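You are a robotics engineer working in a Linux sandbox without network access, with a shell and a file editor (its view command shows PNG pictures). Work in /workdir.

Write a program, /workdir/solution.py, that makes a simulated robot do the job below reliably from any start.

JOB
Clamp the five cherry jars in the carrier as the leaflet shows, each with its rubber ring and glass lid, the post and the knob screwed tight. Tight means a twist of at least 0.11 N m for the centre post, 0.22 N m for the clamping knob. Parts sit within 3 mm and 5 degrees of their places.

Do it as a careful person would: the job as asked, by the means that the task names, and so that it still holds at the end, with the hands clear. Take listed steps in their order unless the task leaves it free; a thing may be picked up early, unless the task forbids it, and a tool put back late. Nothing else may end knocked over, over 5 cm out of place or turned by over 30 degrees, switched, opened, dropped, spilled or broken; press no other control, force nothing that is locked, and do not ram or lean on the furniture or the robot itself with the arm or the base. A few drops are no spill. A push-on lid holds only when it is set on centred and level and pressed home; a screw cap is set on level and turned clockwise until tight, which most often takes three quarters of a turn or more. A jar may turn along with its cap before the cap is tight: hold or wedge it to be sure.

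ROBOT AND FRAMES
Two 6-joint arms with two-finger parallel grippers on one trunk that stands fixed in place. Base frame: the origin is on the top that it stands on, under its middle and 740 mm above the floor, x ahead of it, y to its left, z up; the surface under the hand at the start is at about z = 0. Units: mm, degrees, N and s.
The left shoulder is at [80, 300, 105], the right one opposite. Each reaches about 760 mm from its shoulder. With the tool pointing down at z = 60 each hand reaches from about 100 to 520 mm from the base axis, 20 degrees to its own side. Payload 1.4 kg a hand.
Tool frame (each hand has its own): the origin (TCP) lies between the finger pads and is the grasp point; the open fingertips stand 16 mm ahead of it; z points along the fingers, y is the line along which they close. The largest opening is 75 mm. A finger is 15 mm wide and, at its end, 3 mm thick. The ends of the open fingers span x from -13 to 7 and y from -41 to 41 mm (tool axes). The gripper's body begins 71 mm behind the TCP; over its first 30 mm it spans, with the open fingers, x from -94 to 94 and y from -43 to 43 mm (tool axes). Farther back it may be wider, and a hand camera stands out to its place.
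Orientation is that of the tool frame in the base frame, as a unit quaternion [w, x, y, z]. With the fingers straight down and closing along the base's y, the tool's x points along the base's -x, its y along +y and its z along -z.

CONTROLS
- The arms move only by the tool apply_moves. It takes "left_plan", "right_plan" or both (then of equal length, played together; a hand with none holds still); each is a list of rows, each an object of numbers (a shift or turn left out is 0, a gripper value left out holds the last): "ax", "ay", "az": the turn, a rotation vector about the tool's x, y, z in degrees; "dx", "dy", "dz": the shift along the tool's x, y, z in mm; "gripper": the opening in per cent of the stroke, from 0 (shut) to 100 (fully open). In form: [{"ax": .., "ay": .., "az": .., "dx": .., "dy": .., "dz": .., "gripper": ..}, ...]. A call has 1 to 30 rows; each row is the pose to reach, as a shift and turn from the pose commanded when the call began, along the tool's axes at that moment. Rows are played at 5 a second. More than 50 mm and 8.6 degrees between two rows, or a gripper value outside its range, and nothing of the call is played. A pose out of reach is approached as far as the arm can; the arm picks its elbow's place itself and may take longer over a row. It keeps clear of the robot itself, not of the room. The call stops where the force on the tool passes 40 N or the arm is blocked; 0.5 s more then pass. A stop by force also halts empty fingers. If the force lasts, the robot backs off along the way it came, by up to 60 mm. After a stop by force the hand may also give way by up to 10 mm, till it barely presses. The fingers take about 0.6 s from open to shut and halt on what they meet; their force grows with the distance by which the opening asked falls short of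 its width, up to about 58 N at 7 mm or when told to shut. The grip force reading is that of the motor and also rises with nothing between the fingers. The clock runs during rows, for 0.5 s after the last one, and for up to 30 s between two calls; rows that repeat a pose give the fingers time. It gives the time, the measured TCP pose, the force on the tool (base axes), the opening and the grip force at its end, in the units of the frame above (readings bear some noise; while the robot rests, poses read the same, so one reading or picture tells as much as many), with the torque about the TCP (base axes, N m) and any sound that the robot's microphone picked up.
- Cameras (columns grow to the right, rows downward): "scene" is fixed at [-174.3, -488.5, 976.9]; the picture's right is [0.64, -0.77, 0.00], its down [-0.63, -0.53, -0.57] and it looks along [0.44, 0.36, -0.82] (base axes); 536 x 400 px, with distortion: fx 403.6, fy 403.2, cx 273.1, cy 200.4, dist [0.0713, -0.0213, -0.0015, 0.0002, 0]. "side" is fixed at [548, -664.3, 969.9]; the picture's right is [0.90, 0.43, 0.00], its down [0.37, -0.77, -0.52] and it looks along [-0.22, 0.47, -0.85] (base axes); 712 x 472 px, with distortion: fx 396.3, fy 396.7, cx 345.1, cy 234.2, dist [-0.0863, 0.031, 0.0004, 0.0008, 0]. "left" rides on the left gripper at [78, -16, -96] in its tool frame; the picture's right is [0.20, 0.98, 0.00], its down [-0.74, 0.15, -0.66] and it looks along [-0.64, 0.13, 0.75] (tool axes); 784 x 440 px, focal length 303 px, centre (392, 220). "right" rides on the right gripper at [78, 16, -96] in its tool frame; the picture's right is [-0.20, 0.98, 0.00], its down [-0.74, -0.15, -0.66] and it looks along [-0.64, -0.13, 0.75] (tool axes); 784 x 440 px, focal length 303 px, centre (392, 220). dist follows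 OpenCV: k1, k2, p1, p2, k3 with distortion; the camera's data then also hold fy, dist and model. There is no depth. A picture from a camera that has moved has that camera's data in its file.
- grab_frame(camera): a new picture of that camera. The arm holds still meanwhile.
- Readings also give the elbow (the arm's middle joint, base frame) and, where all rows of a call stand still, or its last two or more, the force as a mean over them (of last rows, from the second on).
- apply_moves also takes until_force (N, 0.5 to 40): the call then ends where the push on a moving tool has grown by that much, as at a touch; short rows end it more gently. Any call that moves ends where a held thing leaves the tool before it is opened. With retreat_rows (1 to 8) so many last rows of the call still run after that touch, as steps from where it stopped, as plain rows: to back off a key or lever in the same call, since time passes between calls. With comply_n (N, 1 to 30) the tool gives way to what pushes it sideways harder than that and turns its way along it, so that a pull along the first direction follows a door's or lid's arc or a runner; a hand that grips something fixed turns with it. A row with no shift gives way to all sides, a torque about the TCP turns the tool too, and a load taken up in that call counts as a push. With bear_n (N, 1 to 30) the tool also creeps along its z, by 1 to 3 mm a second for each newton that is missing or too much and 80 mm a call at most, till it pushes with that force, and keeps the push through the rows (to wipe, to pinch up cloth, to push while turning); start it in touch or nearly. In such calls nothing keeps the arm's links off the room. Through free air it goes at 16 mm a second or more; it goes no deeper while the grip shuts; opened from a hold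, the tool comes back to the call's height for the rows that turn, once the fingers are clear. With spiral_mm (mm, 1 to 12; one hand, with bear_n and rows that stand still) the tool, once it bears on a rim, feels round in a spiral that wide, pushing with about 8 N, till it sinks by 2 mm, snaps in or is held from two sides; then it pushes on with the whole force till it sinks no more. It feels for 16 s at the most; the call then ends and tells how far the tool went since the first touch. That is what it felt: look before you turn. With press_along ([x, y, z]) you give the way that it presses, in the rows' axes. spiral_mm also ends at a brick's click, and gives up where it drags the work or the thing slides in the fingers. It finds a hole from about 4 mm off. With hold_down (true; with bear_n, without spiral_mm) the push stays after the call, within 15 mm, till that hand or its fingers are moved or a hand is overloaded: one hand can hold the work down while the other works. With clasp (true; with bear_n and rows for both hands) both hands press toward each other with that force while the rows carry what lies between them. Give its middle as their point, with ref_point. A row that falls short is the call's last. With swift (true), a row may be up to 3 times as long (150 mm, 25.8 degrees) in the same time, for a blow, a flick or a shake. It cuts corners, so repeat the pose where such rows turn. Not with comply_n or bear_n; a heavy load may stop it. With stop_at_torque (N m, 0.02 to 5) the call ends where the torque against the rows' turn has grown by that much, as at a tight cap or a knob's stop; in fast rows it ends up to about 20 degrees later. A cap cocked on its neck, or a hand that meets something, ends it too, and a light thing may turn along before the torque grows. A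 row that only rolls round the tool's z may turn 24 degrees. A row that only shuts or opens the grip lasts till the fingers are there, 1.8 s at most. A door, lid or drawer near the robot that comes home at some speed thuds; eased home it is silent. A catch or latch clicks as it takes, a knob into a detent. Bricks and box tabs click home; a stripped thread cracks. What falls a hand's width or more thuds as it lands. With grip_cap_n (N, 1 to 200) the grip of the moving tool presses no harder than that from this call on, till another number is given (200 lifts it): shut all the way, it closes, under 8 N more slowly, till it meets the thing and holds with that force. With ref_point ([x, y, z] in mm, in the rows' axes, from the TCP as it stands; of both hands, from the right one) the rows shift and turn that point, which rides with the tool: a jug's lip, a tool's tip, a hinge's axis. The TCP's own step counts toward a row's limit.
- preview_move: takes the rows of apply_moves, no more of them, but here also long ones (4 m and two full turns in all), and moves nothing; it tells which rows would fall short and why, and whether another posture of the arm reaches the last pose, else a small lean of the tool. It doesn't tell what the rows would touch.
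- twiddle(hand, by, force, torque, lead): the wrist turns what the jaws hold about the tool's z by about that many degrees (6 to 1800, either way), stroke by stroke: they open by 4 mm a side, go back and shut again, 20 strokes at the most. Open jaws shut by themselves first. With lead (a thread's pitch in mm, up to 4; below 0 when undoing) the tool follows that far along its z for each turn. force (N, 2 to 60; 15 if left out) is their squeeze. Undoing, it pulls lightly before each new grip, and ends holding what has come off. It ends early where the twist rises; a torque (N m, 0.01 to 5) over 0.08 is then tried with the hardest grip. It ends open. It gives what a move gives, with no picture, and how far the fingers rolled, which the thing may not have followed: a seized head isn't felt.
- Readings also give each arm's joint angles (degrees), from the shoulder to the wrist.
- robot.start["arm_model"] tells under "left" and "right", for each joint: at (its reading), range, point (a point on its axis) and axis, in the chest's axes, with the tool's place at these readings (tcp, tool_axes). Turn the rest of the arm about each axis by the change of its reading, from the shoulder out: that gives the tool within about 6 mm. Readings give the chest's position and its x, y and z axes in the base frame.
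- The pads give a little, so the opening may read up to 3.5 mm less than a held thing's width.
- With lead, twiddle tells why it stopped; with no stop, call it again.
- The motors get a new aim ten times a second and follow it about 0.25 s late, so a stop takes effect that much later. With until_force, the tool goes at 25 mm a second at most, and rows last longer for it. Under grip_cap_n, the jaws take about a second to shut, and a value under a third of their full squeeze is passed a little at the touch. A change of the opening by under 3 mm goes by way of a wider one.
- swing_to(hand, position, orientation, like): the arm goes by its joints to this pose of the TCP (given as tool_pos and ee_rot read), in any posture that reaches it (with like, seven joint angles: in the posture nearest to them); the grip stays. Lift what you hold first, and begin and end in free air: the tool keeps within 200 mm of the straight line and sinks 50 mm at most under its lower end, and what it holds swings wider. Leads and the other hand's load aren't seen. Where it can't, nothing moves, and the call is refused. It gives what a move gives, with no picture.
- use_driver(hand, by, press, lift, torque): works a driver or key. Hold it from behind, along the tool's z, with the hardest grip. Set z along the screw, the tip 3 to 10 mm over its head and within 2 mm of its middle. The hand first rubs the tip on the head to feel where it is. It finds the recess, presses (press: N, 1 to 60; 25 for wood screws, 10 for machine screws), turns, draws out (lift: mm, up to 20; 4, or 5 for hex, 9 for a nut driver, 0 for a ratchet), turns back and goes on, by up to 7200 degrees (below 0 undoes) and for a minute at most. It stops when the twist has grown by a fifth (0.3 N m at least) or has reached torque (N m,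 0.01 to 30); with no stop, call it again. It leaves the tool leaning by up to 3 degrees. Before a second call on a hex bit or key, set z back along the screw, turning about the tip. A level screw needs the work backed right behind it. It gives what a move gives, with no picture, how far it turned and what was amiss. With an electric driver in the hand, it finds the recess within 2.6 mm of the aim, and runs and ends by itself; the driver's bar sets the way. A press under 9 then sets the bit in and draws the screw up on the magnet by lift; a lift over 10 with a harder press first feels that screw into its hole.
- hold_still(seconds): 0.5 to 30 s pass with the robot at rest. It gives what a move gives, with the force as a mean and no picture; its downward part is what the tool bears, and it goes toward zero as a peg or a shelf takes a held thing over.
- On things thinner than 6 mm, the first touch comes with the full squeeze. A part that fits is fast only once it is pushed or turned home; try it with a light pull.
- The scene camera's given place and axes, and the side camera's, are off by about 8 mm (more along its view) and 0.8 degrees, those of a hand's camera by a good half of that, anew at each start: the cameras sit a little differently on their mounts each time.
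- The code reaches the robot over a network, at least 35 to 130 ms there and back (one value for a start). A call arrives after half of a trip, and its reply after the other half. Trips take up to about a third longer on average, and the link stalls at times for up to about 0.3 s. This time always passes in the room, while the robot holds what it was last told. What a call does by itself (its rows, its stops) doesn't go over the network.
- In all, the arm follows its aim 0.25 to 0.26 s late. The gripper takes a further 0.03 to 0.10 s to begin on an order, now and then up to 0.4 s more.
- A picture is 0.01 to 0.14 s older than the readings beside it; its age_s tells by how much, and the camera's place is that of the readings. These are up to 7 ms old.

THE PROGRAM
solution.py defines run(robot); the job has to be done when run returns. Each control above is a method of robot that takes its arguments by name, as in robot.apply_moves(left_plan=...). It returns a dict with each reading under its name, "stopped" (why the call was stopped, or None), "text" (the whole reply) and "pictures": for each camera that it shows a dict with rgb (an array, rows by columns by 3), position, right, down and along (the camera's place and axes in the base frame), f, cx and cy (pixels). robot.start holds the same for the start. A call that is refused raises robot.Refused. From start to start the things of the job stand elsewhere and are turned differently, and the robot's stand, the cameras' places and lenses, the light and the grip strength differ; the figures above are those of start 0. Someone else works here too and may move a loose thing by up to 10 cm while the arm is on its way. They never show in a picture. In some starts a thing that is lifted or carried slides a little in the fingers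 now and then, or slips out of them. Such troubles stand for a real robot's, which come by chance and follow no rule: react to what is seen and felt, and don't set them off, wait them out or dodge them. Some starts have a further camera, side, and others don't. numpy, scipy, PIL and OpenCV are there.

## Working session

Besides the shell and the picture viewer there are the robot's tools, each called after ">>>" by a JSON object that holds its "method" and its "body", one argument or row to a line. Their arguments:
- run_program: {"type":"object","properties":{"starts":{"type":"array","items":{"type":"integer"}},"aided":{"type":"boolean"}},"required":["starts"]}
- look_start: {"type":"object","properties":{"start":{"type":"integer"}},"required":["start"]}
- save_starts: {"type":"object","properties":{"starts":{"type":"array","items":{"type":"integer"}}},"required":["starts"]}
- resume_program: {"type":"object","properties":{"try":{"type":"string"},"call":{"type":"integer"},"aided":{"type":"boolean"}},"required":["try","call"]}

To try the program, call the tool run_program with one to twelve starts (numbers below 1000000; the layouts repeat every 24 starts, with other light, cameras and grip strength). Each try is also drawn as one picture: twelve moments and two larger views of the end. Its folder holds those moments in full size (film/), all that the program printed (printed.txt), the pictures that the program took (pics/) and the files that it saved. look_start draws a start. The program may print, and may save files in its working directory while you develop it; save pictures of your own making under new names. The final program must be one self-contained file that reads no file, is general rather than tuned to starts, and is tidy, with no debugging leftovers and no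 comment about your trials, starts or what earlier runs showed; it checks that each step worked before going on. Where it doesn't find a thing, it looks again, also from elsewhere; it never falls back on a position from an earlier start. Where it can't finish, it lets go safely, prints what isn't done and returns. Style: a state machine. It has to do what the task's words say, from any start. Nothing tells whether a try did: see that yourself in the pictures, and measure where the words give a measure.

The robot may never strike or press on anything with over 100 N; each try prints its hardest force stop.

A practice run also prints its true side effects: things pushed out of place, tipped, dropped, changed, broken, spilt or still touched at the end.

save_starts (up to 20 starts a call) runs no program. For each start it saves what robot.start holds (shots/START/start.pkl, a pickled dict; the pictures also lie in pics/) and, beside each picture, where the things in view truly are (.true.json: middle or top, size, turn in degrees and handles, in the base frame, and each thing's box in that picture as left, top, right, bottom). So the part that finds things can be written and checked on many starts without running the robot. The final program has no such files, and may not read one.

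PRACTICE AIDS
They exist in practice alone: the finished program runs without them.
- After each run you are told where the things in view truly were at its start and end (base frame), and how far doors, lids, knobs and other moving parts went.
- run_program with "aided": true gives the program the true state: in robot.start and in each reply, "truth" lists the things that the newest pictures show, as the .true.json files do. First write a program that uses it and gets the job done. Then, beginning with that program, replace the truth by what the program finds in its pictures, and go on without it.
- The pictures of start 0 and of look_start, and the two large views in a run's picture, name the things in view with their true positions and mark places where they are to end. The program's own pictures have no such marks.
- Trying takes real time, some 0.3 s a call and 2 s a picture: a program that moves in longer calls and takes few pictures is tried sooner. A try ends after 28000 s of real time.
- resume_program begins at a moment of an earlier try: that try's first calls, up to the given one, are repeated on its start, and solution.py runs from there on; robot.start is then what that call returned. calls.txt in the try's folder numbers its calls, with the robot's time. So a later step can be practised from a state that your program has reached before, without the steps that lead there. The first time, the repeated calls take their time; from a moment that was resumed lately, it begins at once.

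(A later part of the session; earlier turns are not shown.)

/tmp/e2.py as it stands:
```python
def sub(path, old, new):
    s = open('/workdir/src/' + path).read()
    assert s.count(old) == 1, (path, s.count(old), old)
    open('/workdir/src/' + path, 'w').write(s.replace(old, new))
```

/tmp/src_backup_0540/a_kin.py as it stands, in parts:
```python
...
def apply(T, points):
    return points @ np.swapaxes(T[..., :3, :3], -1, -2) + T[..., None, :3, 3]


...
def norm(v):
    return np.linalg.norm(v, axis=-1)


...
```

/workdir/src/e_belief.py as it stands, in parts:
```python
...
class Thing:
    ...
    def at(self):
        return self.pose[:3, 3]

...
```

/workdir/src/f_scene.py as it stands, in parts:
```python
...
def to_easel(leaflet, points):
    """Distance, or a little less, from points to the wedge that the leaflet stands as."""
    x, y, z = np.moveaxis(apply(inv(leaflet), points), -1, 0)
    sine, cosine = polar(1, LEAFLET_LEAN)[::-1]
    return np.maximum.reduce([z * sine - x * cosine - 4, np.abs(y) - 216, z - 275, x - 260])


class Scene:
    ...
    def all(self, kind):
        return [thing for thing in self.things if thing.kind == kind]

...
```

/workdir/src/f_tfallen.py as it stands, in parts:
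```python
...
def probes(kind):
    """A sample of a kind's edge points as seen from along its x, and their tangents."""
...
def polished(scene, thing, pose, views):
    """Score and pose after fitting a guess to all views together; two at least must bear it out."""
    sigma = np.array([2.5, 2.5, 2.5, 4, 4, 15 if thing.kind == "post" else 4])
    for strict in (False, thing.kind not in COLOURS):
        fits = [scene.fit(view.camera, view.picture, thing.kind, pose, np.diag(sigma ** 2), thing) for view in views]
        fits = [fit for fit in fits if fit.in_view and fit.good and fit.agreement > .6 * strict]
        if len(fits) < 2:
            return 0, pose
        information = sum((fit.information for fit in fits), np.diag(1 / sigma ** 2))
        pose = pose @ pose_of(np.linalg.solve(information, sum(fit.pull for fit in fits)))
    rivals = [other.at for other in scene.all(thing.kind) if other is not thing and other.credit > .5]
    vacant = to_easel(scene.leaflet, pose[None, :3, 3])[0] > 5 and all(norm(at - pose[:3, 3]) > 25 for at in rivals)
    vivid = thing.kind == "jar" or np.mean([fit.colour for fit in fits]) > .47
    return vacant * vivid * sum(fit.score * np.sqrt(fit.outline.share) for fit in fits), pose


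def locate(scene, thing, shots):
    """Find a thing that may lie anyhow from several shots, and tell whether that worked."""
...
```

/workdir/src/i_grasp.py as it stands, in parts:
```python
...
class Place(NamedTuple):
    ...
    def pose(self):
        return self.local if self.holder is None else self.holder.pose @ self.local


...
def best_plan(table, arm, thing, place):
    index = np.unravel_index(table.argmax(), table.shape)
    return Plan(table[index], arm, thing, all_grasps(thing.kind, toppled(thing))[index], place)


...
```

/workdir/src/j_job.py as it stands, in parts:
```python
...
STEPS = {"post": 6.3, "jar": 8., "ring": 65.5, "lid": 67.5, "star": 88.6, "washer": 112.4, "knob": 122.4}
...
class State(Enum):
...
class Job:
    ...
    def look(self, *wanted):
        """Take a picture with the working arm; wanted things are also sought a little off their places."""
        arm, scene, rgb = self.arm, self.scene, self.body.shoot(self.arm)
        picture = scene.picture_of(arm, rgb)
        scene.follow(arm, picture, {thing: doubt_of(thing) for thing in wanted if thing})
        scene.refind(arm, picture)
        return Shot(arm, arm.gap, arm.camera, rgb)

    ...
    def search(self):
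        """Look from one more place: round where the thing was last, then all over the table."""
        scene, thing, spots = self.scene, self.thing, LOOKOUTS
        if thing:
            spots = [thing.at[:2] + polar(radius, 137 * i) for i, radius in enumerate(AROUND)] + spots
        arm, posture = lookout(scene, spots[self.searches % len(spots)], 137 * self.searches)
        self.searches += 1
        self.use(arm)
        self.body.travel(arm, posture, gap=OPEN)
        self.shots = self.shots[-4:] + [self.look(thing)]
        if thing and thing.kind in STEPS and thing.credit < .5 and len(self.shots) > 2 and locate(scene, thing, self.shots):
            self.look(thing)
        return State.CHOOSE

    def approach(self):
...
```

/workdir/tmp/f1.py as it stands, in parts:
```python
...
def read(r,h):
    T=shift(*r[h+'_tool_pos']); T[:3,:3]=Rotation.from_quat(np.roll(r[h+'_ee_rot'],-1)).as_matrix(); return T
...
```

```bash
cd /workdir; cat src/g_room.py src/h_body.py
```

```text
# ---------------------------------------------------------------- keeping clear of the room

OPEN, SPILLING = 75., 22.
# Sections of a finger: place along the tool, rear edge, thickness.
FINGER_SECTIONS = [(16, -4.4, 2.8), (9, -11, 4), (2, -17, 5), (-5, -23, 6.3), (-11, -29, 7.4), (-24, -40, 12.5),
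                   (-36, -53, 17.5), (-48, -70, 22.5), (-60, -94, 24.3), (-72, -94, 24.3)]
FINGER = np.array([[x, y, z] for z, rear, thick in FINGER_SECTIONS
                   for x in np.linspace(rear, 7, 2 + int((7 - rear) / 13)) for y in (0, thick)])
BODY_BALLS = np.array([[x, y, -86, 15] for x in (-78, -55, -32, -9) for y in (-32, 0, 32)]
                      + [[-44, 0, z, 36] for z in (-112, -140, -166)])
CAMERA_BALLS = np.array([[x, y, -11, 13] for x in (-12, 12) for y in (-12, 12)] + [[0, 34, -22, 11], [0, 58, -30, 11]])
# The robot's mast, and each arm's foot with the plate under it, as columns.
TRUNK = np.array([[0, 0, 50, 50], [-5, 0, 38, 110], [-30, 0, 35, 1500]]
                 + [[60, 300 * side + y, 43, 10 if y else 130] for side in (1, -1) for y in (-65, 0, 65)], float)
# The robot keeps these balls of its right hand out of these rods (joint that carries it, two ends, radius).
GUARDED_FINGER = np.array([[-5, -1, -5, 23], [-5, 15, -57, 25], [-75, 10, -64, 29]])
GUARDED_HAND = np.array([[-58, 0, -85, 53], [90, 19, -116, 19], [63, 17, -107, 20]])
GUARDS = [(None, (60, -370, 35), (59, -225, 34), 35), (None, (60, 370, 35), (59, 225, 34), 43),
          (None, (-31, -7, 0), (-80, -17, 61), 82), (None, (-13, -1, 77), (-202, -11, 476), 34),
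          (0, (-5, 0, -37), (17, 7, -6), 40), (1, (-15, 2, 7), (-36, -20, 259), 57)]
MIRRORED = {"right": np.ones(6), "left": np.array([-1., 1, 1, 1, -1, -1])}
PARKED = {hand: signs * [-45, -15, 80, 70, 0, 0] for hand, signs in MIRRORED.items()}


def hand_balls(hand):
    """Balls (centre and radius, tool frame) that cover a gripper's body and camera."""
    return np.vstack([BODY_BALLS, np.c_[apply(nominal_mount(hand), CAMERA_BALLS[:, :3]), CAMERA_BALLS[:, 3]]])


def arm_balls(arm, q):
    """Centres and radii of balls that cover an arm, fingers aside."""
    frames = arm.true_links(q)
    shoulder, elbow, wrist = (frame[..., None, :3, 3] for frame in frames[1:4])
    hand = hand_balls(arm.hand)
    along = np.array([0, .25, .5, .75, 1])[:, None]
    centres = [apply(frames[6], hand[:, :3]), frames[4][..., None, :3, 3], elbow + (wrist - elbow) * along,
               shoulder + (elbow - shoulder) * along[2:4]]
    return np.concatenate(centres, -2), np.r_[hand[:, 3], 42, 52, 38, 38, 38, 48, 42, 42]


def to_guards(hand, qs, gap):
    """How far a hand is from where the robot would stop it for meeting its own body."""
    frames, finger = links("right", qs * MIRRORED[hand]), GUARDED_FINGER + [0, gap / 2, 0, 0]
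    balls, distances = np.vstack([finger, finger * [1, -1, 1, 1], GUARDED_HAND]), []
    for joint, start, end, radius in GUARDS:
        centres = apply(frames[6] if joint is None else inv(frames[joint]) @ frames[6], balls[:, :3]) - start
        rod = np.subtract(end, start)
        along = np.clip(centres @ rod / (rod @ rod), 0, 1)
        distances.append(norm(centres - along[..., None] * rod) - balls[:, 3] - radius)
    return np.min(distances, (0, -1))


def finger_points(gap):
    return np.vstack([(FINGER + [0, gap / 2, 0]) * [1, side, 1] for side in (1, -1)])


def skin(kind):
    """Points on the rims of a kind's columns."""
    return np.array([[*(polar(radius, angle) + [x, y]), z] for x, y, radius, top in COLUMNS[kind]
                     for angle in np.linspace(0, 360, 3 + int(radius / 2.5), endpoint=False)
                     for z in np.linspace(0, top, 1 + int(top / 30 + .75))])


def columns_of(kind, pose):
    """Upright columns (x, y, radius, top) that cover a thing at this pose."""
    if tilt_of(pose) > 12:
        points = apply(pose, skin(kind))
        return np.c_[points[:, :2], np.full(len(points), 5), points[:, 2]]
    columns = np.array(COLUMNS[kind], float)
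    tops = apply(pose, columns[:, [0, 1, 3]])
    return np.c_[tops[:, :2], columns[:, 2], tops[:, 2]]


def to_columns(points, columns):
    """Distance from each point to the nearest column."""
    low, high = np.nanmin(points, (0, 1)) - 110, np.nanmax(points, (0, 1)) + 110
    near = ((columns[:, :2] + columns[:, 2:3] > low[:2]) & (columns[:, :2] - columns[:, 2:3] < high[:2])).all(1)
    x, y, radius, top = columns[near & (columns[:, 3] > low[2])].T.astype(np.float32)
    points = points.astype(np.float32)
    out = np.hypot(points[..., :1] - x, points[..., 1:2] - y) - radius
    over = points[..., 2:] - top
    return np.where((out > 0) & (over > 0), np.hypot(out, over), np.maximum(out, over)).min(-1, initial=110)


class Room:
    """What one arm has to keep clear of while the other is parked.

    Fingers and load may touch the snug things and what is lower than floor; all else they may graze by so many mm.
    """

    def __init__(self, scene, arm, *gaps, snug=(), gone=(), empty=False, floor=0., graze=0.):
        gaps = gaps or [arm.gap]
        self.arm, self.floor, self.graze, self.gap = arm, floor, graze, max(gaps)
        self.points = np.vstack([finger_points(gap) for gap in gaps])
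        load = None if empty else arm.held
        self.level = load.local if load and load.kind == "jar" and tilt_of(load.pose) < 45 else None
        if load:
            self.points = np.vstack([self.points, apply(load.local, skin(load.kind))])
        things = [thing for thing in scene.things if thing.kind in COLUMNS and thing is not arm.held and thing not in gone]
        columns = {thing: columns_of(thing.kind, thing.pose) for thing in things}
        other = scene.arms[OTHER[arm.hand]]
        self.everything = np.vstack([TRUNK, scene.rack, *columns.values()])
        others = np.vstack([TRUNK, scene.rack, *[columns[thing] for thing in things if thing not in snug]])
        self.others = others[others[:, 3] > floor]
        self.leaflet, self.wall = scene.leaflet, scene.wall()
        centres, radii = arm_balls(other, PARKED[other.hand])
        fingers = apply(other.true_pose(PARKED[other.hand]), np.array([[-10., 0, -25]]))
        self.other_arm = np.vstack([centres, fingers]), np.r_[radii, 60]

    def to_furniture(self, points, every):
        distance = self.wall - points[..., 0]
        if self.leaflet is not None:
            distance = np.minimum(distance, to_easel(self.leaflet, points))
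        centres, radii = self.other_arm
        near = norm(centres - points.mean(-2, keepdims=True)).min(0) < 450
        if near.any():
            apart = norm(points[..., ::every, None, :] - centres[near]) - radii[near] - 52
            distance[..., ::every] = np.minimum(distance[..., ::every], apart.min(-1))
        return distance

    def clearance(self, qs):
        """Least distance to anything for each set of joint angles; far below zero beyond the joints' range."""
        qs = np.reshape(qs, (-1, 6))
        result, valid = np.full(len(qs), -99.), joint_room(qs) > 0
        if valid.any():
            centres, radii = arm_balls(self.arm, qs[valid])
            body = np.minimum.reduce([to_columns(centres, self.everything), centres[..., 2],
                                      self.to_furniture(centres, 1)]) - radii
            points = apply(self.arm.true_pose(qs[valid]), self.points)
            tips = np.minimum.reduce([to_columns(points, self.others), points[..., 2] + 50 * (self.floor > 0),
                                      self.to_furniture(points, 3)]) + self.graze
            barred = np.maximum(effort(qs[valid, None], self.arm.barred).min(1, initial=200) - 30, 0)
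            guards = to_guards(self.arm.hand, qs[valid], self.gap) + 1
            result[valid] = np.minimum.reduce([body.min(1), tips.min(1), guards, barred])
        return result

    def levelled(self, qs):
        """The same postures, but with a held jar as upright as the joints allow."""
        if self.level is None:
            return qs
        load = self.arm.true_pose(qs) @ self.level
        level = self.arm.joints_for(shift(*load[:, :3, 3].T) @ turn(Z, yaw_of(load)) @ inv(self.level))
        return np.clip(np.where(np.isfinite(level).all(1, keepdims=True), level, qs), Q_LOW + 1.5, Q_HIGH - 1.5)

    def slant(self, qs):
        """Tilt of a held jar."""
        return np.zeros(len(qs)) if self.level is None else tilt_of(self.arm.true_pose(qs) @ self.level)

    def headroom(self, qs, ends):
        """Height of fingers and load over a jar that might stand anywhere but near the ends of the way."""
        poses = self.arm.true_pose(qs)
        away = norm(poses[:, None, :2, 3] - self.arm.true_pose(ends)[:, :2, 3]).min(1)
        return apply(poses, self.points)[..., 2].min(1) + 15 - np.clip(away - 30, 0, HEIGHT["jar"])

    def line(self, a, b):
        qs = np.linspace(a, b, 3 + int(effort(a, b) / 14))
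        qs[1:-1] = self.levelled(qs[1:-1])
        return qs

    def vias(self, a, b, count):
        """Postures to pass through: above and beside both ends, and high ones between them."""
        rng = np.random.default_rng(count)
        steps = np.array([[0, 0, z] for z in (15, 35, 60, 95)]
                         + [[*polar(r, angle), z] for angle in range(0, 360, 45) for r, z in ((60, 10), (110, 45))])
        near = [self.arm.joints_for(shift(*steps.T) @ self.arm.true_pose(q)) for q in (a, b)]
        between = a + (b - a) * rng.uniform(0, 1, (count, 1)) + rng.normal(0, 1, (count, 6)) * [14, 16, 14, 14, 10, 20]
        between = np.clip(between - [0, 12, 0, 4, 0, 0], Q_LOW + 4, Q_HIGH - 4)
        qs = np.vstack(near + [self.levelled(between)])
        clear = self.clearance(qs) * (joint_room(qs) > 1) * (self.slant(qs) < SPILLING)
        return qs[(clear > 15) | (clear > 3) & (np.arange(len(qs)) < 2 * len(steps))]

    def price(self, qs, ends, least):
        """What a straight piece of way costs in length and risk; inf if it is not clear."""
        clear, slant = self.clearance(qs), self.slant(qs)
        if clear[1:-1].min() < least or slant[1:-1].max() > SPILLING:
            return np.inf
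        risk = 12 * np.exp(-np.maximum(clear, 0) / 9) + 2 * ramp(self.headroom(qs, ends), 35, 0) + (slant / 8) ** 2
        return effort(qs[0], qs[-1]) * (1 + risk.mean()) + 25

    def route(self, a, b):
        """Postures from a to b with as much room as a short way allows, or None.

        Pieces are priced only as needed, and those not yet priced look less and less promising.
        """
        least = min(5, *(self.clearance([a, b]) - 1.5))
        for count in (30, 120):
            nodes = np.vstack([a, b, self.vias(a, b, count)])
            hopes = effort(nodes[:, None], nodes[None]) * 1.25 + 25
            prices = np.full_like(hopes, np.nan)
            for tries in range(4 * count):
                costs = np.where(np.isnan(prices), hopes * (1 + tries / 40), prices)
                total, previous = dijkstra(costs, indices=1, return_predecessors=True)
                if not np.isfinite(total[0]):
                    break
                path = [0]
                while path[-1] != 1:
                    path.append(previous[path[-1]])
                pieces = {(i, j): self.line(nodes[i], nodes[j]) for i, j in zip(path, path[1:])}
                fresh = [piece for piece in pieces if np.isnan(prices[piece])]
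                if not fresh:
                    return np.vstack([a] + [qs[1:] for qs in pieces.values()])
                for i, j in fresh:
                    prices[i, j] = prices[j, i] = self.price(pieces[i, j], nodes[:2], least)
        return None


def effort(a, b):
    """About how far the hand's parts travel between two postures."""
    return norm((a - b) * [7, 7, 6, 4, 3, 2])


# ---------------------------------------------------------------- moving

ROW_KEYS = ("dx", "dy", "dz", "ax", "ay", "az")
SHORT = "the arm falls short of a pose"


class Trouble(Exception):
    """A step did not go as planned."""


def paced(hand, qs, steps):
    """Rows along a run of postures, each at most its step (mm) long, with a gentle start and end."""
    if not np.isfinite(qs).all():
        raise Trouble("a pose is out of reach")
    poses = forward(hand, qs)
    moves = vector_of(inv(poses[:-1]) @ poses[1:])
    steps = np.broadcast_to(steps, len(qs))
    lengths = np.maximum(norm(moves[:, :3]), 5.6 * norm(moves[:, 3:])) / np.minimum(steps[:-1], steps[1:])
    along = np.r_[0, np.cumsum(lengths + 1e-6)]
    weights = np.ones(int(along[-1]) + 3)
    weights[[0, -2, -1]] = .5, .5, 0
    stops = np.cumsum(weights) / weights.sum() * along[-1]
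    return np.stack([np.interp(stops, along, joint) for joint in qs.T], 1)


class Body:
    """The robot's controls, in terms of where the tools truly are."""

    def __init__(self, robot, scene):
        self.robot, self.scene = robot, scene
        self.take(robot.start)

    def take(self, reply):
        self.reply = reply
        for hand, arm in self.scene.arms.items():
            read = shift(*reply[hand + "_tool_pos"])
            read[:3, :3] = Rotation.from_quat(np.roll(reply[hand + "_ee_rot"], -1)).as_matrix()
            arm.moved_to(inverse(hand, read))
            arm.gap, arm.bears = reply[hand + "_finger_gap"], reply[hand + "_force"][2]
        return reply

    def attempt(self, arm, qs, gap=None, **options):
        """Play one row for each posture and return why that was stopped, if it was.

        The rows count from the measured pose, which takes out any lasting lag of the soft joints.
        """
        aim = forward(arm.hand, arm.q)
        for start in range(0, len(qs), 30):
            poses = forward(arm.hand, qs[start:start + 30])
            rows = [dict(zip(ROW_KEYS, map(float, step))) for step in vector_of(inv(aim) @ poses)]
            if gap is not None:
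                rows = [dict(row, gripper=min(100 * gap / OPEN, 100.)) for row in rows]
            try:
                reply = self.take(self.robot.apply_moves(**{arm.hand + "_plan": rows}, **options))
            except self.robot.Refused as refusal:
                raise Trouble(f"a move was refused: {refusal}")
            if reply["stopped"]:
                return reply["stopped"]
            aim = poses[-1]
            if "out of reach" in reply["text"] and norm(difference(forward(arm.hand, arm.q), aim)[:3]) > 4:
                return SHORT
        return None

    def play(self, arm, qs, gap=None):
        """Play rows that should go through; where the arm cannot follow, remember the place and come back."""
        way = np.vstack([arm.q, qs])
        stopped = self.attempt(arm, qs, gap)
        if stopped == SHORT:
            arm.bar()
            behind = way[:max(effort(way, arm.q).argmin(), 1)]
            self.attempt(arm, paced(arm.hand, np.vstack([arm.q, behind[::-1]]), 20))
        if stopped:
            raise Trouble(stopped)

    def glide(self, arm, pose, step=15.):
        """Move the tool in a straight line."""
        start = arm.pose
        way = difference(pose, start)
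        qs = arm.joints_for(np.array([nudged(start, part * way) for part in np.linspace(0, 1, 9)]))
        self.play(arm, paced(arm.hand, qs, step))

    def settle(self, arm, pose, within, tries=2):
        """Correct the tool's place while the readings put it more than so many mm off."""
        for _ in range(tries):
            if norm(difference(pose, arm.pose)[:3]) > within:
                self.glide(arm, pose)

    def sweep(self, arm, goal):
        """Go straight to a posture, high above the table."""
        self.play(arm, paced(arm.hand, np.linspace(arm.q, goal, 20), 44))

    def travel(self, arm, goal, short=0., gap=None):
        """Go to a posture by a clear way, or stop so far short of it."""
        room = Room(self.scene, arm, *{arm.gap, gap or arm.gap})
        qs = room.route(arm.q, goal) if np.isfinite(goal).all() else None
        if qs is None:
            raise Trouble("there is no clear way")
        if short:
            left = norm(forward(arm.hand, qs)[:, :3, 3] - forward(arm.hand, goal)[:3, 3]) + effort(qs, goal) / 4
            qs = qs[:max(np.argmax(left < 1.25 * short), 1)]
        if len(qs) > 1:
            self.play(arm, paced(arm.hand, qs, np.clip(room.clearance(qs), 10, 30 if arm.held else 42)), gap)

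    def rise(self, arm, height):
        """Go up as far as may be, leaning within the plane of the fingers where the joints need that."""
        leans = turn(Y, np.array([0.] if arm.held else [0, 7, -7, 14, -14, 22, -22]))
        ends = (shift(z=height * np.array([1, .75, .5, .25]))[:, None] @ arm.pose @ leans).reshape(-1, 4, 4)
        qs, room = arm.joints_for(ends), Room(self.scene, arm)
        fine = (joint_room(qs) > 1) & (room.clearance(qs) > min(room.clearance(arm.q)[0] - 3, 3))
        fine = fine if fine.any() else joint_room(qs) > 0
        if fine.any():
            self.glide(arm, ends[fine.argmax()], 9)

    def grip(self, arm, gap, force=200.):
        self.attempt(arm, np.tile(arm.q, (2, 1)), gap, grip_cap_n=force)

    def shoot(self, arm):
        return self.robot.grab_frame(camera=arm.hand)["pictures"][arm.hand]["rgb"]
```

```bash
cd /workdir; cat src/i_grasp.py; cat dev/hook.py dev/x3.py
```

```text
# ---------------------------------------------------------------- choosing grasps

class Grip(NamedTuple):
    width: float    # of the part between the pads
    tip: float      # height of the lowest fingertip over the part's underside
    depth: float    # where along the fingers the part's axis crosses the pads
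    force: float
    over: float     # height of the hand above its grasp before it comes down
    lift: float     # straight up after the grasp
    mouth: float    # height above its place at which the part first meets what it fits on


GRIPS = {"post": Grip(18.5, 55, 3, 200, 25, 26, 8.7),
         "jar": Grip(56, 36, 4, 40, 48, 25, 14),
         "ring": Grip(5.5, -.8, 14.5, 10, 25, 20, 8),
         "lid": Grip(56.6, 2.5, 11, 25, 28, 20, 7),
         "star": Grip(27, 8, 8, 40, 32, 20, 37.4),
         "washer": Grip(24, 2, 11.5, 25, 28, 20, 18),
         "knob": Grip(35.5, 10, 8, 40, 30, 20, 9.5)}
HOVER = 6.
YAW_STEP = 7.2
YAWS, PITCHES = np.arange(0, 360, YAW_STEP), np.array([-35., -28, -20, -10, 0, 8, 16, 24, 31, 38, 45, 52])
# A ring is held by its wall, and hooked over a jar's neck at a slant.
WALL, SLANT, NECK = 25.75, 8., 10.
# Where a fallen part can be pinched, across the z of these frames, and how the hand may lean when it lets go.
HANDLES = {"post": [shift(z=30), shift(z=55)], "jar": [shift(z=45)], "lid": [shift(z=7)], "washer": [shift(z=5)],
           "knob": [shift(z=18)], "star": [shift(z=15)] + [shift(*at, 4) for at in POCKETS],
           "ring": [turn(Z, angle) @ shift(WALL, 0, 1.5) @ turn(X, 90) for angle in range(20, 341, 20)]}
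LEANS = np.array([turn(axis, angle) @ DOWN for axis in (X, Y) for angle in range(-72, 73, 12)])


class Place(NamedTuple):
    """Where a part is to be put, in the frame of its holder (None for a halfway stop on the table)."""
    holder: Thing
    local: np.ndarray

    @property
    def pose(self):
        return self.local if self.holder is None else self.holder.pose @ self.local


class Plan(NamedTuple):
    """Without a place, the thing is only to be tumbled into a better pose."""
    merit: float
    arm: Arm
    thing: Thing
    grasp: np.ndarray
    place: Place


def grasp_of(kind, yaw, pitch, aside=0., shallow=False):
    """Tool pose in a part's frame: the pads stay upright while the hand leans forward by pitch."""
    grip, (cosine, sine) = GRIPS[kind], polar(1, pitch)
    ahead, depth = (-1.5, 11) if shallow else (.06 * pitch, grip.depth)
    height = grip.tip + (16 - depth) * cosine + np.maximum((7 - ahead) * sine, (-4.4 - ahead) * sine)
    return turn(Z, yaw) @ shift(0, aside, height) @ turn(Y, -pitch) @ DOWN @ shift(-ahead, 0, -depth)


def all_grasps(kind, shallow=False):
    """Table of grasps, with a column for each yaw; shallow ones suit a post that lies on its side."""
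    asides = (WALL, -WALL) if kind == "ring" else (0,)
    return np.vstack([grasp_of(kind, *np.meshgrid(YAWS, PITCHES), aside, shallow) for aside in asides])


def fingertip(grasps):
    return apply(grasps, np.array([[0, 0, 15.]]))[..., 0, :]


def steadiness(kind):
    """Upright grasps are the surest."""
    return 1 / (1 + (tilt_of(all_grasps(kind) @ DOWN) / 35) ** 2)


def yaw_merits(kind):
    """The fingers go on the post's flats, and well away from a ring's tab, which should stay in view."""
    if kind == "ring":
        away = np.abs(bearing(fingertip(all_grasps(kind))))
        hidden = (apply(inv(all_grasps(kind)), TAB_SPOTS[:, :3])[..., 0].mean(-1) < 0) & (away < 165)
        return (away > 36) * (1 - .1 * (away < 140)) * (1 - .2 * hidden)
    return 1 - .5 * (np.abs(wrap(YAWS - 30, 60)) > 12) * (kind == "post")


def landing(kind, place, grasps):
    """Tool poses that leave a part at a place; a ring's far side hangs low while the fingers are just over the neck."""
    if kind != "ring" or place.holder is None:
        return place.pose @ grasps
    towards = turn(Z, bearing(fingertip(grasps)))
    slanted = towards @ shift(WALL) @ turn(Y, -SLANT) @ shift(-WALL) @ inv(towards) @ grasps
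    return place.pose @ shift(z=NECK - apply(slanted, finger_points(GRIPS[kind].width))[..., 2].min(-1)) @ slanted


def turns_of(kind):
    """The turns with which a part is equally right in its place."""
    return {"ring": YAWS[:1], "star": YAWS[::10]}.get(kind, YAWS)


def approach_gap(kind):
    return min(GRIPS[kind].width + (14 if kind == "ring" else 24), OPEN)


def release_gap(kind):
    return GRIPS[kind].width + 10


def resting(pose):
    """The pose in which a thing is grasped: upright, unless it is clearly askew."""
    return pose if tilt_of(pose) > ASKEW else upright(pose[:3, 3], yaw_of(pose))


def toppled(thing):
    return thing.kind == "post" and tilt_of(thing.pose) > 45


def merits(room, tools, heights):
    """How well, from 0 to 1, the arm fits at each tool pose and so far above it."""
    qs = room.arm.joints_for(shift(z=np.array(heights, float))[:, None] @ tools.reshape(-1, 4, 4))
    slack = joint_room(qs).min(0)
    result, reached = np.zeros(len(slack)), slack > 1.5
    if reached.any():
        clear = room.clearance(qs[:, reached]).reshape(len(heights), -1).min(0)
        result[reached] = (clear > 1.5) * (1 - np.exp(-np.abs(clear) / 8)) * (1 - np.exp(-slack[reached] / 4))
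    return result.reshape(tools.shape[:-2])


def room_at(scene, arm, thing, pose, gap):
    """The room around a hand that takes or leaves a thing at a pose."""
    snug = [other for other in scene.things
            if other is thing or other.parent is not thing and norm((other.at - pose[:3, 3])[:2]) < 15]
    return Room(scene, arm, gap, snug=snug, gone=[thing], empty=True, floor=max(pose[2, 3], 0) + 5)


def pick_merits(scene, arm, thing, pose):
    """Merits of the grasps for a thing at a pose; a ring that sits askew is taken by its high side."""
    grip, room = GRIPS[thing.kind], room_at(scene, arm, thing, pose, approach_gap(thing.kind))
    tools = resting(pose) @ all_grasps(thing.kind)
    table, heights = merits(room, tools, (0, grip.lift, grip.over)), fingertip(tools)[..., 2]
    if thing.kind == "ring" and tilt_of(pose) > ASKEW:
        table *= heights >= np.percentile(heights, 70)
    return table


def rescue_merits(scene, arm, thing, tools):
    """Merits of tool poses at a fallen thing, to which the hand comes along its fingers."""
    room = Room(scene, arm, release_gap(thing.kind), gone=[thing], empty=True, graze=4.5)
    return np.minimum.reduce([merits(room, tools, (0, 20, 40))]
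                             + [merits(room, tools @ shift(z=-GRIPS[thing.kind].over * part), [0]) for part in (.5, 1)])


def grasp_merits(scene, arm, thing):
    """Merits of the grasps for a thing as it lies."""
    if not thing.fallen:
        return pick_merits(scene, arm, thing, thing.pose) * yaw_merits(thing.kind)
    tools = resting(thing.pose) @ all_grasps(thing.kind, toppled(thing))
    return rescue_merits(scene, arm, thing, tools) * np.maximum(yaw_merits(thing.kind), .1)


def place_merits(scene, arm, thing, place, grasps):
    top = HOVER + 2 + GRIPS[thing.kind].mouth * (place.holder is not None)
    room = room_at(scene, arm, thing, place.pose, release_gap(thing.kind))
    return merits(room, landing(thing.kind, place, grasps), (0, top / 2, top))


def best_turn(kind, table):
    """A table of grasp merits at a place, given that the part may be turned as suits the grasp."""
    return np.max([np.roll(table, -round(angle / YAW_STEP), 1) for angle in turns_of(kind)], 0)


def best_plan(table, arm, thing, place):
    index = np.unravel_index(table.argmax(), table.shape)
    return Plan(table[index], arm, thing, all_grasps(thing.kind, toppled(thing))[index], place)


def free_spots(scene, thing, target):
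    """A few bare spots on the table that suit the arms nearest to a thing and to its target."""
    grid = np.reshape(np.meshgrid(np.arange(130., 450, 20), np.arange(-460., 461, 20), [0.]), (3, -1)).T
    columns = np.vstack([TRUNK, scene.rack] + [columns_of(other.kind, other.pose) for other in scene.things if other is not thing])
    room = np.minimum(to_columns(grid[None], columns)[0], to_easel(scene.leaflet, grid)) - RADIUS[thing.kind]
    cost = 400 * np.exp(-room / 25)
    for point in (thing.at, target):
        base = min(map(base_of, SIDE), key=lambda base: norm(base - point))
        cost += np.abs(norm((grid - base)[:, :2]) - 300)
    for _ in range(4):
        best = cost.argmin()
        if room[best] > 12:
            yield grid[best]
        cost[norm(grid - grid[best]) < 90] = np.inf


def relay_plan(scene, thing, picks, seats):
    """The best way to bring a thing to a spot on the table from where it can go on to its place."""
    kind, plans = thing.kind, []
    for spot in free_spots(scene, thing, scene.one("carrier").at):
        there = {arm: pick_merits(scene, arm, thing, upright(spot)) for arm in picks}
        for steps, yaw in enumerate(YAWS[:len(YAWS) // len(turns_of(kind))]):
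            turned = {arm: np.roll(table, -steps, 1) for arm, table in there.items()}
            onward = max((turned[arm] * yaw_merits(kind) * seats[arm]).max() for arm in seats)
            plans += [best_plan(picks[arm] * best_turn(kind, turned[arm]) * steadiness(kind) ** .2 * onward * (.1 if kind == "post" else .55),
                                arm, thing, Place(None, upright(spot, yaw))) for arm in picks]
    return plans


def pinches(kind):
    """Grasps from any side, good only for getting hold of a part; the fingers must miss the rest of it."""
    yaws, pitches = np.meshgrid(np.arange(0, 360, 90 if kind == "ring" else 15), np.arange(0, 360, 15))
    grasps = np.array(HANDLES[kind])[:, None, None] @ turn(Z, yaws) @ turn(Y, pitches) @ shift(-1, 0, -12)
    grasps = grasps.reshape(-1, 4, 4)
    x, y, z = np.moveaxis(apply(inv(grasps), np.vstack([solid.edges(UP)[0][::2] for solid in SOLIDS[kind]])), -1, 0)
    aside = np.abs(y) - GRIPS[kind].width / 2
    swept = (aside > 2.5) & (aside < 15 - z / 3) & (z < 17) & (x < 8) & (x > z - 22)
    return grasps[~(swept | (z < -58)).any(1)]


def promise(kind, loads):
    """How well a part will come to rest when it is let go in these attitudes; a post is to lie level."""
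    miss = np.abs(tilt_of(loads) - 90 * (kind == "post"))
    return np.exp(-np.minimum(miss, 180 - miss if kind in ("ring", "washer") else miss) / 45)


def tumble_plan(scene, arm, thing):
    """A pinch with which a thing that lies badly can at least be laid down better."""
    grasps = pinches(thing.kind)
    grasps = grasps[tilt_of(thing.pose @ grasps) > 125]
    tools = resting(thing.pose) @ grasps
    prospect = promise(thing.kind, LEANS[tilt_of(LEANS) > 130, None] @ inv(grasps)).max(0)
    need = (.55 - .42 * promise(thing.kind, thing.pose)) / (1 + thing.tumbles) ** 2
    table = need * prospect * rescue_merits(scene, arm, thing, tools) * tools[:, 2, 2] ** 2
    return Plan(table.max(), arm, thing, grasps[table.argmax()], None)


def dropping(scene, arm, thing):
    """Tool pose at which to let a held thing go over a bare spot, or None."""
    kind, room, best, found = thing.kind, Room(scene, arm, release_gap(thing.kind), empty=True), 0, None
    leans = (turn(Z, np.arange(0, 360, 24))[:, None] @ LEANS).reshape(-1, 4, 4)
    loads = leans @ thing.local
    points = apply(loads, skin(kind))
    foot = np.c_[points.mean(1)[:, :2], points[..., 2].min(1)]
    for spot in free_spots(scene, thing, scene.one("carrier").at):
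        worth = promise(kind, loads)
        if kind == "post":
            lying = shift(*spot[:2], 9.5) @ turn(Z, bearing(loads[:, :3, 2])) @ turn(Y, 90) @ shift(z=-50)
            onward = [rescue_merits(scene, either, thing, lying @ grasp_of(kind, 0, 45, shallow=True))
                      for either in scene.arms.values()]
            worth *= np.max(onward, 0) + .01
        for height in (3, 22, 45):
            tools = shift(*(spot - foot + height * UP).T) @ leans
            table = np.minimum(merits(room, tools, (0, 25)), merits(room, tools @ shift(z=-25), [0]))
            table = np.sqrt(table) * worth * np.exp(-height / 60)
            if table.max() > best:
                best, found = table.max(), tools[table.argmax()]
    return found


def plan_for(scene, things, places):
    """Arm, thing and grasp for the hardest of some places, or None."""
    kind, arms = things[0].kind, scene.arms.values()
    choices = [{arm: steadiness(kind) * best_turn(kind, place_merits(scene, arm, things[0], place, all_grasps(kind)))
                for arm in arms} for place in places]
    place, seats = min(zip(places, choices), key=lambda choice: max(table.max() for table in choice[1].values()))
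    picks = {thing: {arm: grasp_merits(scene, arm, thing) for arm in arms} for thing in things}
    plans = [best_plan(picks[thing][arm] * seats[arm], arm, thing, place) for thing in things for arm in arms]
    if max(plan.merit for plan in plans) < .5:
        thing = max(things, key=lambda thing: max((table * steadiness(kind)).max() for table in picks[thing].values()))
        plans += relay_plan(scene, thing, picks[thing], seats)
    plans += [tumble_plan(scene, arm, thing) for thing in things if thing.fallen for arm in arms]
    plan = max(plans, key=lambda plan: plan.merit)
    return plan if plan.merit > 0 else None


def halfway_stop(scene, arm, thing):
    """The best spot on the table to put a thing down as it is held, or None."""
    places = [Place(None, upright(spot, yaw)) for spot in free_spots(scene, thing, scene.one("carrier").at) for yaw in YAWS[::5]]
    worth = [place_merits(scene, arm, thing, place, inv(thing.local)) for place in places]
    return places[np.argmax(worth)] if any(worth) else None


def lookout(scene, spot, yaw):
    """Arm and posture that show a spot on the table from above, if may be with the hand at this yaw."""
    tools = shift(*spot) @ all_grasps("jar") @ shift(40, 0, -130)
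    liking = steadiness("jar") * (2 + np.cos(np.radians(YAWS - yaw)))
    tables = {arm: merits(Room(scene, arm, OPEN), tools, [0]) * liking for arm in scene.arms.values()}
    arm = max(tables, key=lambda arm: tables[arm].max())
    return arm, arm.joints_for(tools.reshape(-1, 4, 4)[tables[arm].argmax()])


class Stroke(NamedTuple):
    """How an arm turns a part on the spot: its grasp, and the hand's yaws at which a stroke may begin and end."""
    merit: float
    arm: Arm
    grasp: np.ndarray
    first: float
    last: float


def stroke_for(scene, thing):
    """The arm and lean that give the longest stroke."""
    kind, strokes = thing.kind, []
    for arm in scene.arms.values():
        room = room_at(scene, arm, thing, thing.pose, release_gap(kind) + 4)
        table = merits(room, upright(thing.at) @ all_grasps(kind), (-2 * (kind == "knob"), 0))
        entry = merits(room, upright(thing.at) @ all_grasps(kind), (GRIPS[kind].over * .6,)) > 0
        for steps in range(3, 28):
            window = np.min([np.roll(table, step, 1) for step in range(steps + 1)], 0) * entry
            worth = np.minimum(window, .45) * steadiness(kind) * (steps if kind == "knob" else min(steps, 9) + steps / 2)
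            pitch, yaw = np.unravel_index(worth.argmax(), worth.shape)
            strokes.append(Stroke(worth.max(), arm, grasp_of(kind, 0., PITCHES[pitch]), YAWS[yaw], YAWS[yaw] - steps * YAW_STEP))
    return max(strokes, key=lambda stroke: stroke.merit)


# ================= DEV HOOKS =================
import pickle, time, os, io, traceback, gzip
np.set_printoptions(precision=1, suppress=True, linewidth=170)
class _P(pickle.Pickler):
    def persistent_id(s, o):
        if isinstance(o, type) and o.__name__ in ('Scene','Belief','Arm','Thing','Body','Job','Plan','Place','Grip','State','Stroke','Shot') : return o.__name__
        if isinstance(o, Counted): return 'ROBOT'
class _U(pickle.Unpickler):
    def persistent_load(s, n): return globals().get(n)
def dump(o, f):
    with open(f, 'wb') as h: _P(h).dump(o)
def undump(f): return _U(open(f, 'rb')).load()
Thing.placed = Thing.strayed = Thing.fallen = False; Job.twisted = []; Job.shots = []; Thing.tumbles = 0; Arm.bears = 0.; Arm.barred = np.zeros((0, 6))
JOB = None; VERBOSE = 1
def fmt(v, d=1): return '[' + ' '.join(f'{x:.{d}f}' for x in np.ravel(v)) + ']'
def rel():
    j = JOB
    if j is None or j.arm is None or j.thing is None or j.thing not in j.scene.things: return ''
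    if j.statename in ('approach', 'grasp') and j.arm.held is None: return 'hand' + fmt(difference(j.arm.pose, j.taking()))
    if j.statename in ('straddle', 'tighten', 'twist'):
        if j.stroke is None: return ''
        c = j.thing.parent; d = inv(upright(j.thing.at)) @ j.arm.pose @ inv(j.stroke.grasp)
        return f'hand{fmt(d[:3, 3])} yaw {yaw_of(d):.0f} z {j.thing.local[2, 3]:.1f} carrier{fmt([*c.at[:2], yaw_of(c.pose)])}'
    if j.place is None or j.statename == 'search': return ''
    T = inv(j.place.pose) @ j.thing.pose
    return 'rel' + fmt(T[:3, 3]) + f' tilt {tilt_of(T):.1f} yaw {yaw_of(T):.0f}'
class Counted:
    def __init__(s, r, n=0): s.r = r; s.n = n; s.start = r.start; s.Refused = r.Refused; s.last = r.start; s.log = []; s.truth = r.start.get('truth'); s.kw = None
    def __getattr__(s, k):
        f = getattr(s.r, k)
        def g(**kw):
            out = f(**kw); s.n += 1
            if k != 'grab_frame': s.last = out; s.kw = kw
            s.truth = out.get('truth') or s.truth
            s.log.append((s.n, k, kw, {a: b for a, b in out.items() if a != 'pictures'}))
            return out
        return g
def _wrap_epoch(name):
    f = getattr(Thing, name)
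    def g(s, *a, **k):
        s.epoch = getattr(s, 'epoch', 0) + 1; s.uid = getattr(s, 'uid', None) or time.time_ns()
        return f(s, *a, **k)
    setattr(Thing, name, g)
_wrap_epoch('put'); _wrap_epoch('loosen')
def note(*a):
    with open('trace.txt', 'a') as f: print(*a, file=f)
_take = Body.take
def take(s, r):
    out = _take(s, r)
    if JOB is not None and JOB.arm is not None and getattr(s.robot, 'kw', None):
        h = JOB.arm.hand; kw = s.robot.kw; s.robot.kw = None
        more = ' | '.join(l for l in r['text'].split('\n') if not l.startswith(('left_', 'right_', 'chest', 'time', 'stopped', 'left joints', 'right joints', 'truth')))
        note(' ', s.robot.n, f"{len(kw.get(h + '_plan', []))}r", rel(), 'F' + fmt(r[h + '_force'], 0), f"Tz {r[h + '_ft_torque'][2]:.2f} gap {r[h + '_finger_gap']:.1f}/{r[h + '_gripper_force']:.0f}",
             *[k for k in kw if k not in (h + '_plan', 'grip_cap_n')], ('STOP ' + r['stopped'][:110]) if r['stopped'] else '', more[:200])
    return out
Body.take = take
_picture_of = Scene.picture_of
def picture_of(s, arm, shot):
    if JOB is not None and s.leaflet is not None:
        small = cv2.imencode('.png', shot, [cv2.IMWRITE_PNG_COMPRESSION, 1])[1]
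        dump((s, arm.hand, small, JOB.statename + ' ' + (JOB.thing.kind if JOB.thing else '')), f'look{JOB.body.robot.n:04d}.pkl')
    return _picture_of(s, arm, shot)
Scene.picture_of = picture_of
_look = Job.look
def look(s, *a, **k):
    out = _look(s, *a, **k)
    t = s.thing
    note(' ', s.body.robot.n, 'LOOK', 'seen' if t is not None and t.seen else 'UNSEEN', *['STRAYED-' + u.kind for u in s.scene.things if u.strayed], rel(), ''.join(u.kind[0].upper() if u.placed else u.kind[0] for u in s.scene.things if u.seen), 'inhand' + fmt(vector_of(t.local @ s.grasp_pose)) if t is not None and t is s.arm.held else '')
    return out
Job.look = look
_step = Job.step
STOP = lambda job, state: job.body.robot.n > getattr(job, 'n0', 0) + 1250
def step(s, state):
    global JOB
    JOB = s; s.statename = state.value; n = s.body.robot.n
    if state.value != 'survey':
        dump((s, n, state.value), f'ck{n:04d}_{state.value}.pkl')
        if STOP(s, state): note('STOPPED AT', n, state.value); return None
    t = s.thing
    more = ''
    if state.value in ('tighten', 'twist'): more = f"{s.arm.hand} pitch {np.degrees(np.arccos(-s.stroke.grasp[2, 2])):.0f} {s.stroke.first:.0f}..{s.stroke.last:.0f}"
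    if state.value == 'approach':
        g = s.grasp_pose; more = f"{s.arm.hand} at {fmt(t.at, 0)} pitch {np.degrees(np.arccos(-g[2, 2])):.0f} -> {'TUMBLE' if s.place is None else ('SPOT' if s.place.holder is None else '') + fmt(s.place.pose[:3, 3], 0)}{' FALLEN tilt %.0f' % tilt_of(t.pose) if t.fallen else ''}"
    note(n, state.value.upper(), t.kind if t and state.value != 'choose' else '', more, f"t={s.body.reply['time']:.0f} cpu={time.process_time():.0f}")
    try:
        out = _step(s, state)
        if state.value == 'check' and s.place.holder is not None: note('OFFSET', t.seen, fmt(offset_of(t, s.place)), truth_of(t.kind if t.kind != 'jar' else 'cherry'))
        if state.value == 'twist': note('OFFSET twist', round(yaw_of(s.twisted[-1].local)), round(yaw_of(s.twisted[-1].pose)), truth_of('ring'))
        return out
    except Trouble as e: note('TROUBLE', e); raise
Job.step = step
def truth_of(kind):
    return ' '.join(f"{fmt(t['centre'], 0)}y{t['yaw']:.0f}t{t['tilt']:.0f}" for t in JOB.body.robot.truth or [] if kind in t['name'] and norm(np.array(t['centre'][:2]) - JOB.thing.at[:2]) < 30)
def launch(robot, ck=None, state=None, prepare=None):
    if ck is None: job, state = Job(Counted(robot)), State.SURVEY
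    else:
        job, n, name = undump('/workdir/runs/' + ck); job.body.robot = Counted(robot, n); job.body.take(robot.start); state = State(state or name)
    job.n0 = job.body.robot.n
    if prepare: prepare(job)
    try: job.run(state)
    except Exception: note(traceback.format_exc()); print(traceback.format_exc()[-600:])
    finally: pickle.dump(job.body.robot.log, open('log.pkl', 'wb'))
_print = print; _count = [0]
def print(*a, **k):
    if 'file' in k or __name__ == '__main__': return _print(*a, **k)
    _count[0] += 1
    if _count[0] < 8 or 'Not done' in str(a[0]): _print(*a, **k)
def run(robot): launch(robot)
# dev only: let go of parts on purpose to practise the recovery
GROUPS = [dict(post=1, ring=.6, jar=.1, knob=1), dict(lid=.7, star=1, ring=.2, washer=1), dict(post=.7, washer=1, knob=1, star=.6, lid=.15)]
RNG = CHANCES = None
_play = Body.play
def play(s, arm, qs, gap=None):
    t = arm.held
    if t is not None and JOB.statename == 'carry' and gap is None:
        if not hasattr(t, 'fate'):
            t.fate = RNG.choice(3, p=[.6, .3, .1]) if RNG.random() < CHANCES.get(t.kind, 0) else -1
        t.fate -= 1
        if t.fate == -1:
            k = int(RNG.integers(min(len(qs), 26) // 3, min(len(qs), 26)))
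            poses = forward(arm.hand, qs[:k + 4])
            rows = [dict(zip(ROW_KEYS, map(float, step))) for step in vector_of(inv(forward(arm.hand, arm.q)) @ poses)]
            rows = rows + rows[-1:] * (k + 4 - len(rows))
            for row in rows[k:]: row['gripper'] = min(100, (GRIPS[t.kind].width + 8) / .75)
            note('FORCED DROP', t.kind, fmt((arm.true_pose(qs[min(k + 1, len(qs) - 1)]) @ t.local)[:3, 3], 0))
            s.take(s.robot.apply_moves(**{arm.hand + '_plan': rows}))
            raise Trouble('dropped')
    return _play(s, arm, qs, gap)
Body.play = play
_locate = locate
def locate(scene, thing, shots):
    ok = _locate(scene, thing, shots)
    note('LOCATE', thing.kind, len(shots), ok, fmt(thing.at, 0), f'tilt {tilt_of(thing.pose):.0f}', 'fallen' if thing.fallen else 'flat')
    return ok
STOP = lambda job, state: job.body.robot.n > getattr(job, 'n0', 0) + 1400
def run(robot):
    global RNG, CHANCES
    seed = int(robot.start['pictures']['left']['rgb'].astype(int).sum())
    RNG = np.random.default_rng(seed); CHANCES = GROUPS[seed % 3]; note('GROUP', CHANCES)
    launch(robot)
```

```bash
cd /workdir; cat /tmp/e2.py; cat > /tmp/ed1.py <<'EOF'
exec(open('/tmp/e2.py').read())
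sub('f_tfallen.py', '''    vacant = to_easel(scene.leaflet, pose[None, :3, 3])[0] > 5 and all(norm(at - pose[:3, 3]) > 25 for at in rivals)
''', '''    vacant = (to_easel(scene.leaflet, pose[None, :3, 3])[0] > 5 and apply(pose, probes(thing.kind)[0])[:, 2].min() > -6
              and all(norm(at - pose[:3, 3]) > 25 for at in rivals))
''')
sub('j_job.py', '''        if thing and thing.kind in STEPS and thing.credit < .5 and len(self.shots) > 2 and locate(scene, thing, self.shots):
            self.look(thing)
        return State.CHOOSE
''', '''        missing = thing and thing.kind in STEPS and thing.credit < .5
        if missing and self.searches > 1 and len(self.shots) > 2 and locate(scene, thing, self.shots):
            if norm(thing.at[:2] - spots[0]) > 20:
                thing.fallen, thing.credit, self.searches = True, 0, 0
            else:
                self.look(thing)
        return State.CHOOSE
''')
sub('j_job.py', '''        """Look from one more place: round where the thing was last, then all over the table."""
''', '''        """Look from one more place: round where the thing was last, then all over the table.

        A thing that turns up elsewhere is sought there once more, from close by.
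        """
''')
sub('i_grasp.py', '''    plans = [best_plan(picks[thing][arm] * seats[arm], arm, thing, place) for thing in things for arm in arms]
''', '''    plans = [best_plan(picks[thing][arm] * seats[arm] * (.1 if thing.fallen and kind == "knob" else 1), arm, thing, place)
             for thing in things for arm in arms]
''')
EOF
python /tmp/ed1.py; cat tmp/m1.py; cat tmp/p2.py; cat tmp/s9.py
```

```text
def sub(path, old, new):
    s = open('/workdir/src/' + path).read()
    assert s.count(old) == 1, (path, s.count(old), old)
    open('/workdir/src/' + path, 'w').write(s.replace(old, new))
exec(open('tmp/r1.py').read().split("if __name__")[0])
import builtins
def note(*a): builtins.print(*[str(x)[:150] for x in a]) if not str(a[0]).startswith(' ') else None
def dump(*a): pass
class Mock:
    Refused=KeyError
    def __init__(s,job):
        s.job=job; s.T={h:forward(h,a.q) for h,a in job.scene.arms.items()}; s.gap={h:a.gap for h,a in job.scene.arms.items()}; s.n=0; s.kw=None; s.truth=None; s.start=s.reply()
    def reply(s,stopped=None):
        r=dict(stopped=stopped,text='',time=0)
        for h,T in s.T.items():
            r[h+'_tool_pos']=T[:3,3]; r[h+'_ee_rot']=np.roll(Rotation.from_matrix(T[:3,:3]).as_quat(),1); r[h+'_finger_gap']=s.gap[h]; r[h+'_force']=[0,0,0]; r[h+'_ft_torque']=[0,0,0]; r[h+'_gripper_force']=0
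        return r
    def apply_moves(s,**kw):
        s.n+=1
        for h in SIDE:
            rows=kw.get(h+'_plan')
            if rows:
                P=np.array([np.eye(4)]+[pose_of([r[k] for k in ROW_KEYS]) for r in rows]); d=vector_of(inv(P[:-1])@P[1:])
                assert len(rows)<=30 and norm(d[:,:3]).max()<50 and norm(d[:,3:]).max()<8.6,(d,)
                s.T[h]=s.T[h]@P[-1]
                if 'gripper' in rows[-1]: s.gap[h]=rows[-1]['gripper']*.75 or GRIPS[s.job.thing.kind].width
        return s.reply('torque' if 'stop_at_torque' in kw else None)
def go(run,ck,ns,kind,steps):
    job,n,name=undump(f'runs/{run}/'+ck); sc,thing,shots,_=shots_of(run,ns,kind)
    for t in job.scene.things: t.fallen=False
    job.body.robot=Mock(job); job.n0=0
    pool=[Shot(job.scene.arms[s.arm.hand],*s[1:]) for s in shots]
    def look(self,*w):
        for t in self.scene.things: t.seen=not t.lost
        return pool.pop(0) if pool else None
    Job.look=look
    real=globals().setdefault('_loc',locate)
    def loc(scene,thing,shots):
        if shots[-1] is not None: ok=real(scene,thing,shots)
        else:
            P=LAST[0]; ok=True
            if kind=='post': thing.put(shift(*P[:2,3],9.5)@turn(Z,bearing(P[:3,2]))@turn(Y,90),[1]*6,fallen=True)
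            else: thing.put(upright([*P[:2,3],0],yaw_of(P)),flat(2))
            thing.credit=2
        note('LOCATE',ok,fmt(thing.at,0)); return ok
    globals()['locate']=loc
    LAST=[None]; lose=globals().setdefault('_lose',Job.lose)
    def lose2(self): LAST[0]=self.thing.pose; lose(self)
    Job.lose=lose2
    state=State(name)
    for i in range(steps):
        try: state=job.step(state)
        except Trouble as e: state=State.RECOVER
        if not state: break
go('025_start48','ck0064_recover.pkl',[67,69,71,73],'post',24)
go('025_start68','ck0507_recover.pkl',[510,536,538,541],'ring',24)
go('025_start53','ck0692_recover.pkl',[695,697,699,702],'star',18)
exec(open('dev/load.py').read())
for f in sorted(glob.glob('tmp/lay/*.pkl'))[int(sys.argv[1])::2]:
    sc=undump(f); out=[]; t0=time.time()
    for a in sc.arms.values(): a.q=PARKED[a.hand]
    if sc.one("stand") and not sc.one("post"): sc.add("post", shift(z=7), [.7, .7, .5, 1, 1, 17], sc.one("stand")).credit = 1
    for i in range(60):
        kind=next((k for k in STEPS if places_for(sc,k)),None)
        if not kind: break
        things=[t for t in sc.all(kind) if not t.placed]
        if not things:
            pl=places_for(sc,kind)[0]; t=sc.add(kind,pl.local,[1]*6,pl.holder); t.placed=True; out.append(kind+':none'); continue
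        p=plan_for(sc,things,places_for(sc,kind))
        if p is None:
            out.append(kind.upper()+':FAIL'); pl=places_for(sc,kind)[0]; things[0].put(pl.local,[1]*6,pl.holder); things[0].placed=True; continue
        out.append(f"{kind[0]}{p.arm.hand[0].upper()}{np.degrees(np.arccos(-p.grasp[2,2])):.0f}{'>' if p.place.holder is None else ''}({p.merit*10:.0f})")
        p.thing.put(p.place.local,[1]*6,p.place.holder); p.thing.placed=p.place.holder is not None
    print(int(f[-6:-4])%24,fmt(sc.one('carrier').at[:2],0),f'{time.time()-t0:.0f}s',' '.join(out),flush=True)
exec(open('dev/load.py').read())
# locate from chosen looks; draws the best few
def shots_of(run,ns):
    fs=sorted(glob.glob(f'runs/{run}/look*.pkl')); out=[]
    for n in ns:
        f=next(f for f in fs if int(f[-8:-4])>=n); sc,h,s,tag=undump(f)[:4]; arm=sc.arms[h]; s=unpack(s)
        sc.follow(arm,sc.picture_of(arm,s))
        out.append(Shot(arm,arm.gap,arm.camera,s))
    return sc,out
ims=[]
for run,ns,kind,near in eval(sys.argv[1]):
    sc,shots=shots_of(run,ns); t=sc.one(kind); t.put(upright([*near,0]),unplaced(kind),fallen=True); t.credit=0
    log=[]; _p=polished
    def polished(*a):
        r=_p(*a); log.append(r); return r
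    ok=locate(sc,t,shots); polished=_p
    log.sort(key=lambda r:-r[0])
    print(run,ns,ok,' | '.join(f'{s:.2f} {np.round(p[:3,3])} t{tilt_of(p):.0f}' for s,p in log[:40] if s)[:400])
    row=[]
    for sh in shots:
        pic=sc.picture_of(sh.arm,sh.rgb); o=Outline(pic,kind,inv(sh.camera)@t.pose)
        row.append(crop((255*(sh.rgb/255.)**.5).astype(np.uint8),[o],run[-2:],S=265) if len(o.points)>5 else np.zeros((265,265,3),np.uint8))
    ims+=row+[np.zeros((265,265,3),np.uint8)]*(6-len(row))
sheet(ims,6,'tmp/a.png')
```

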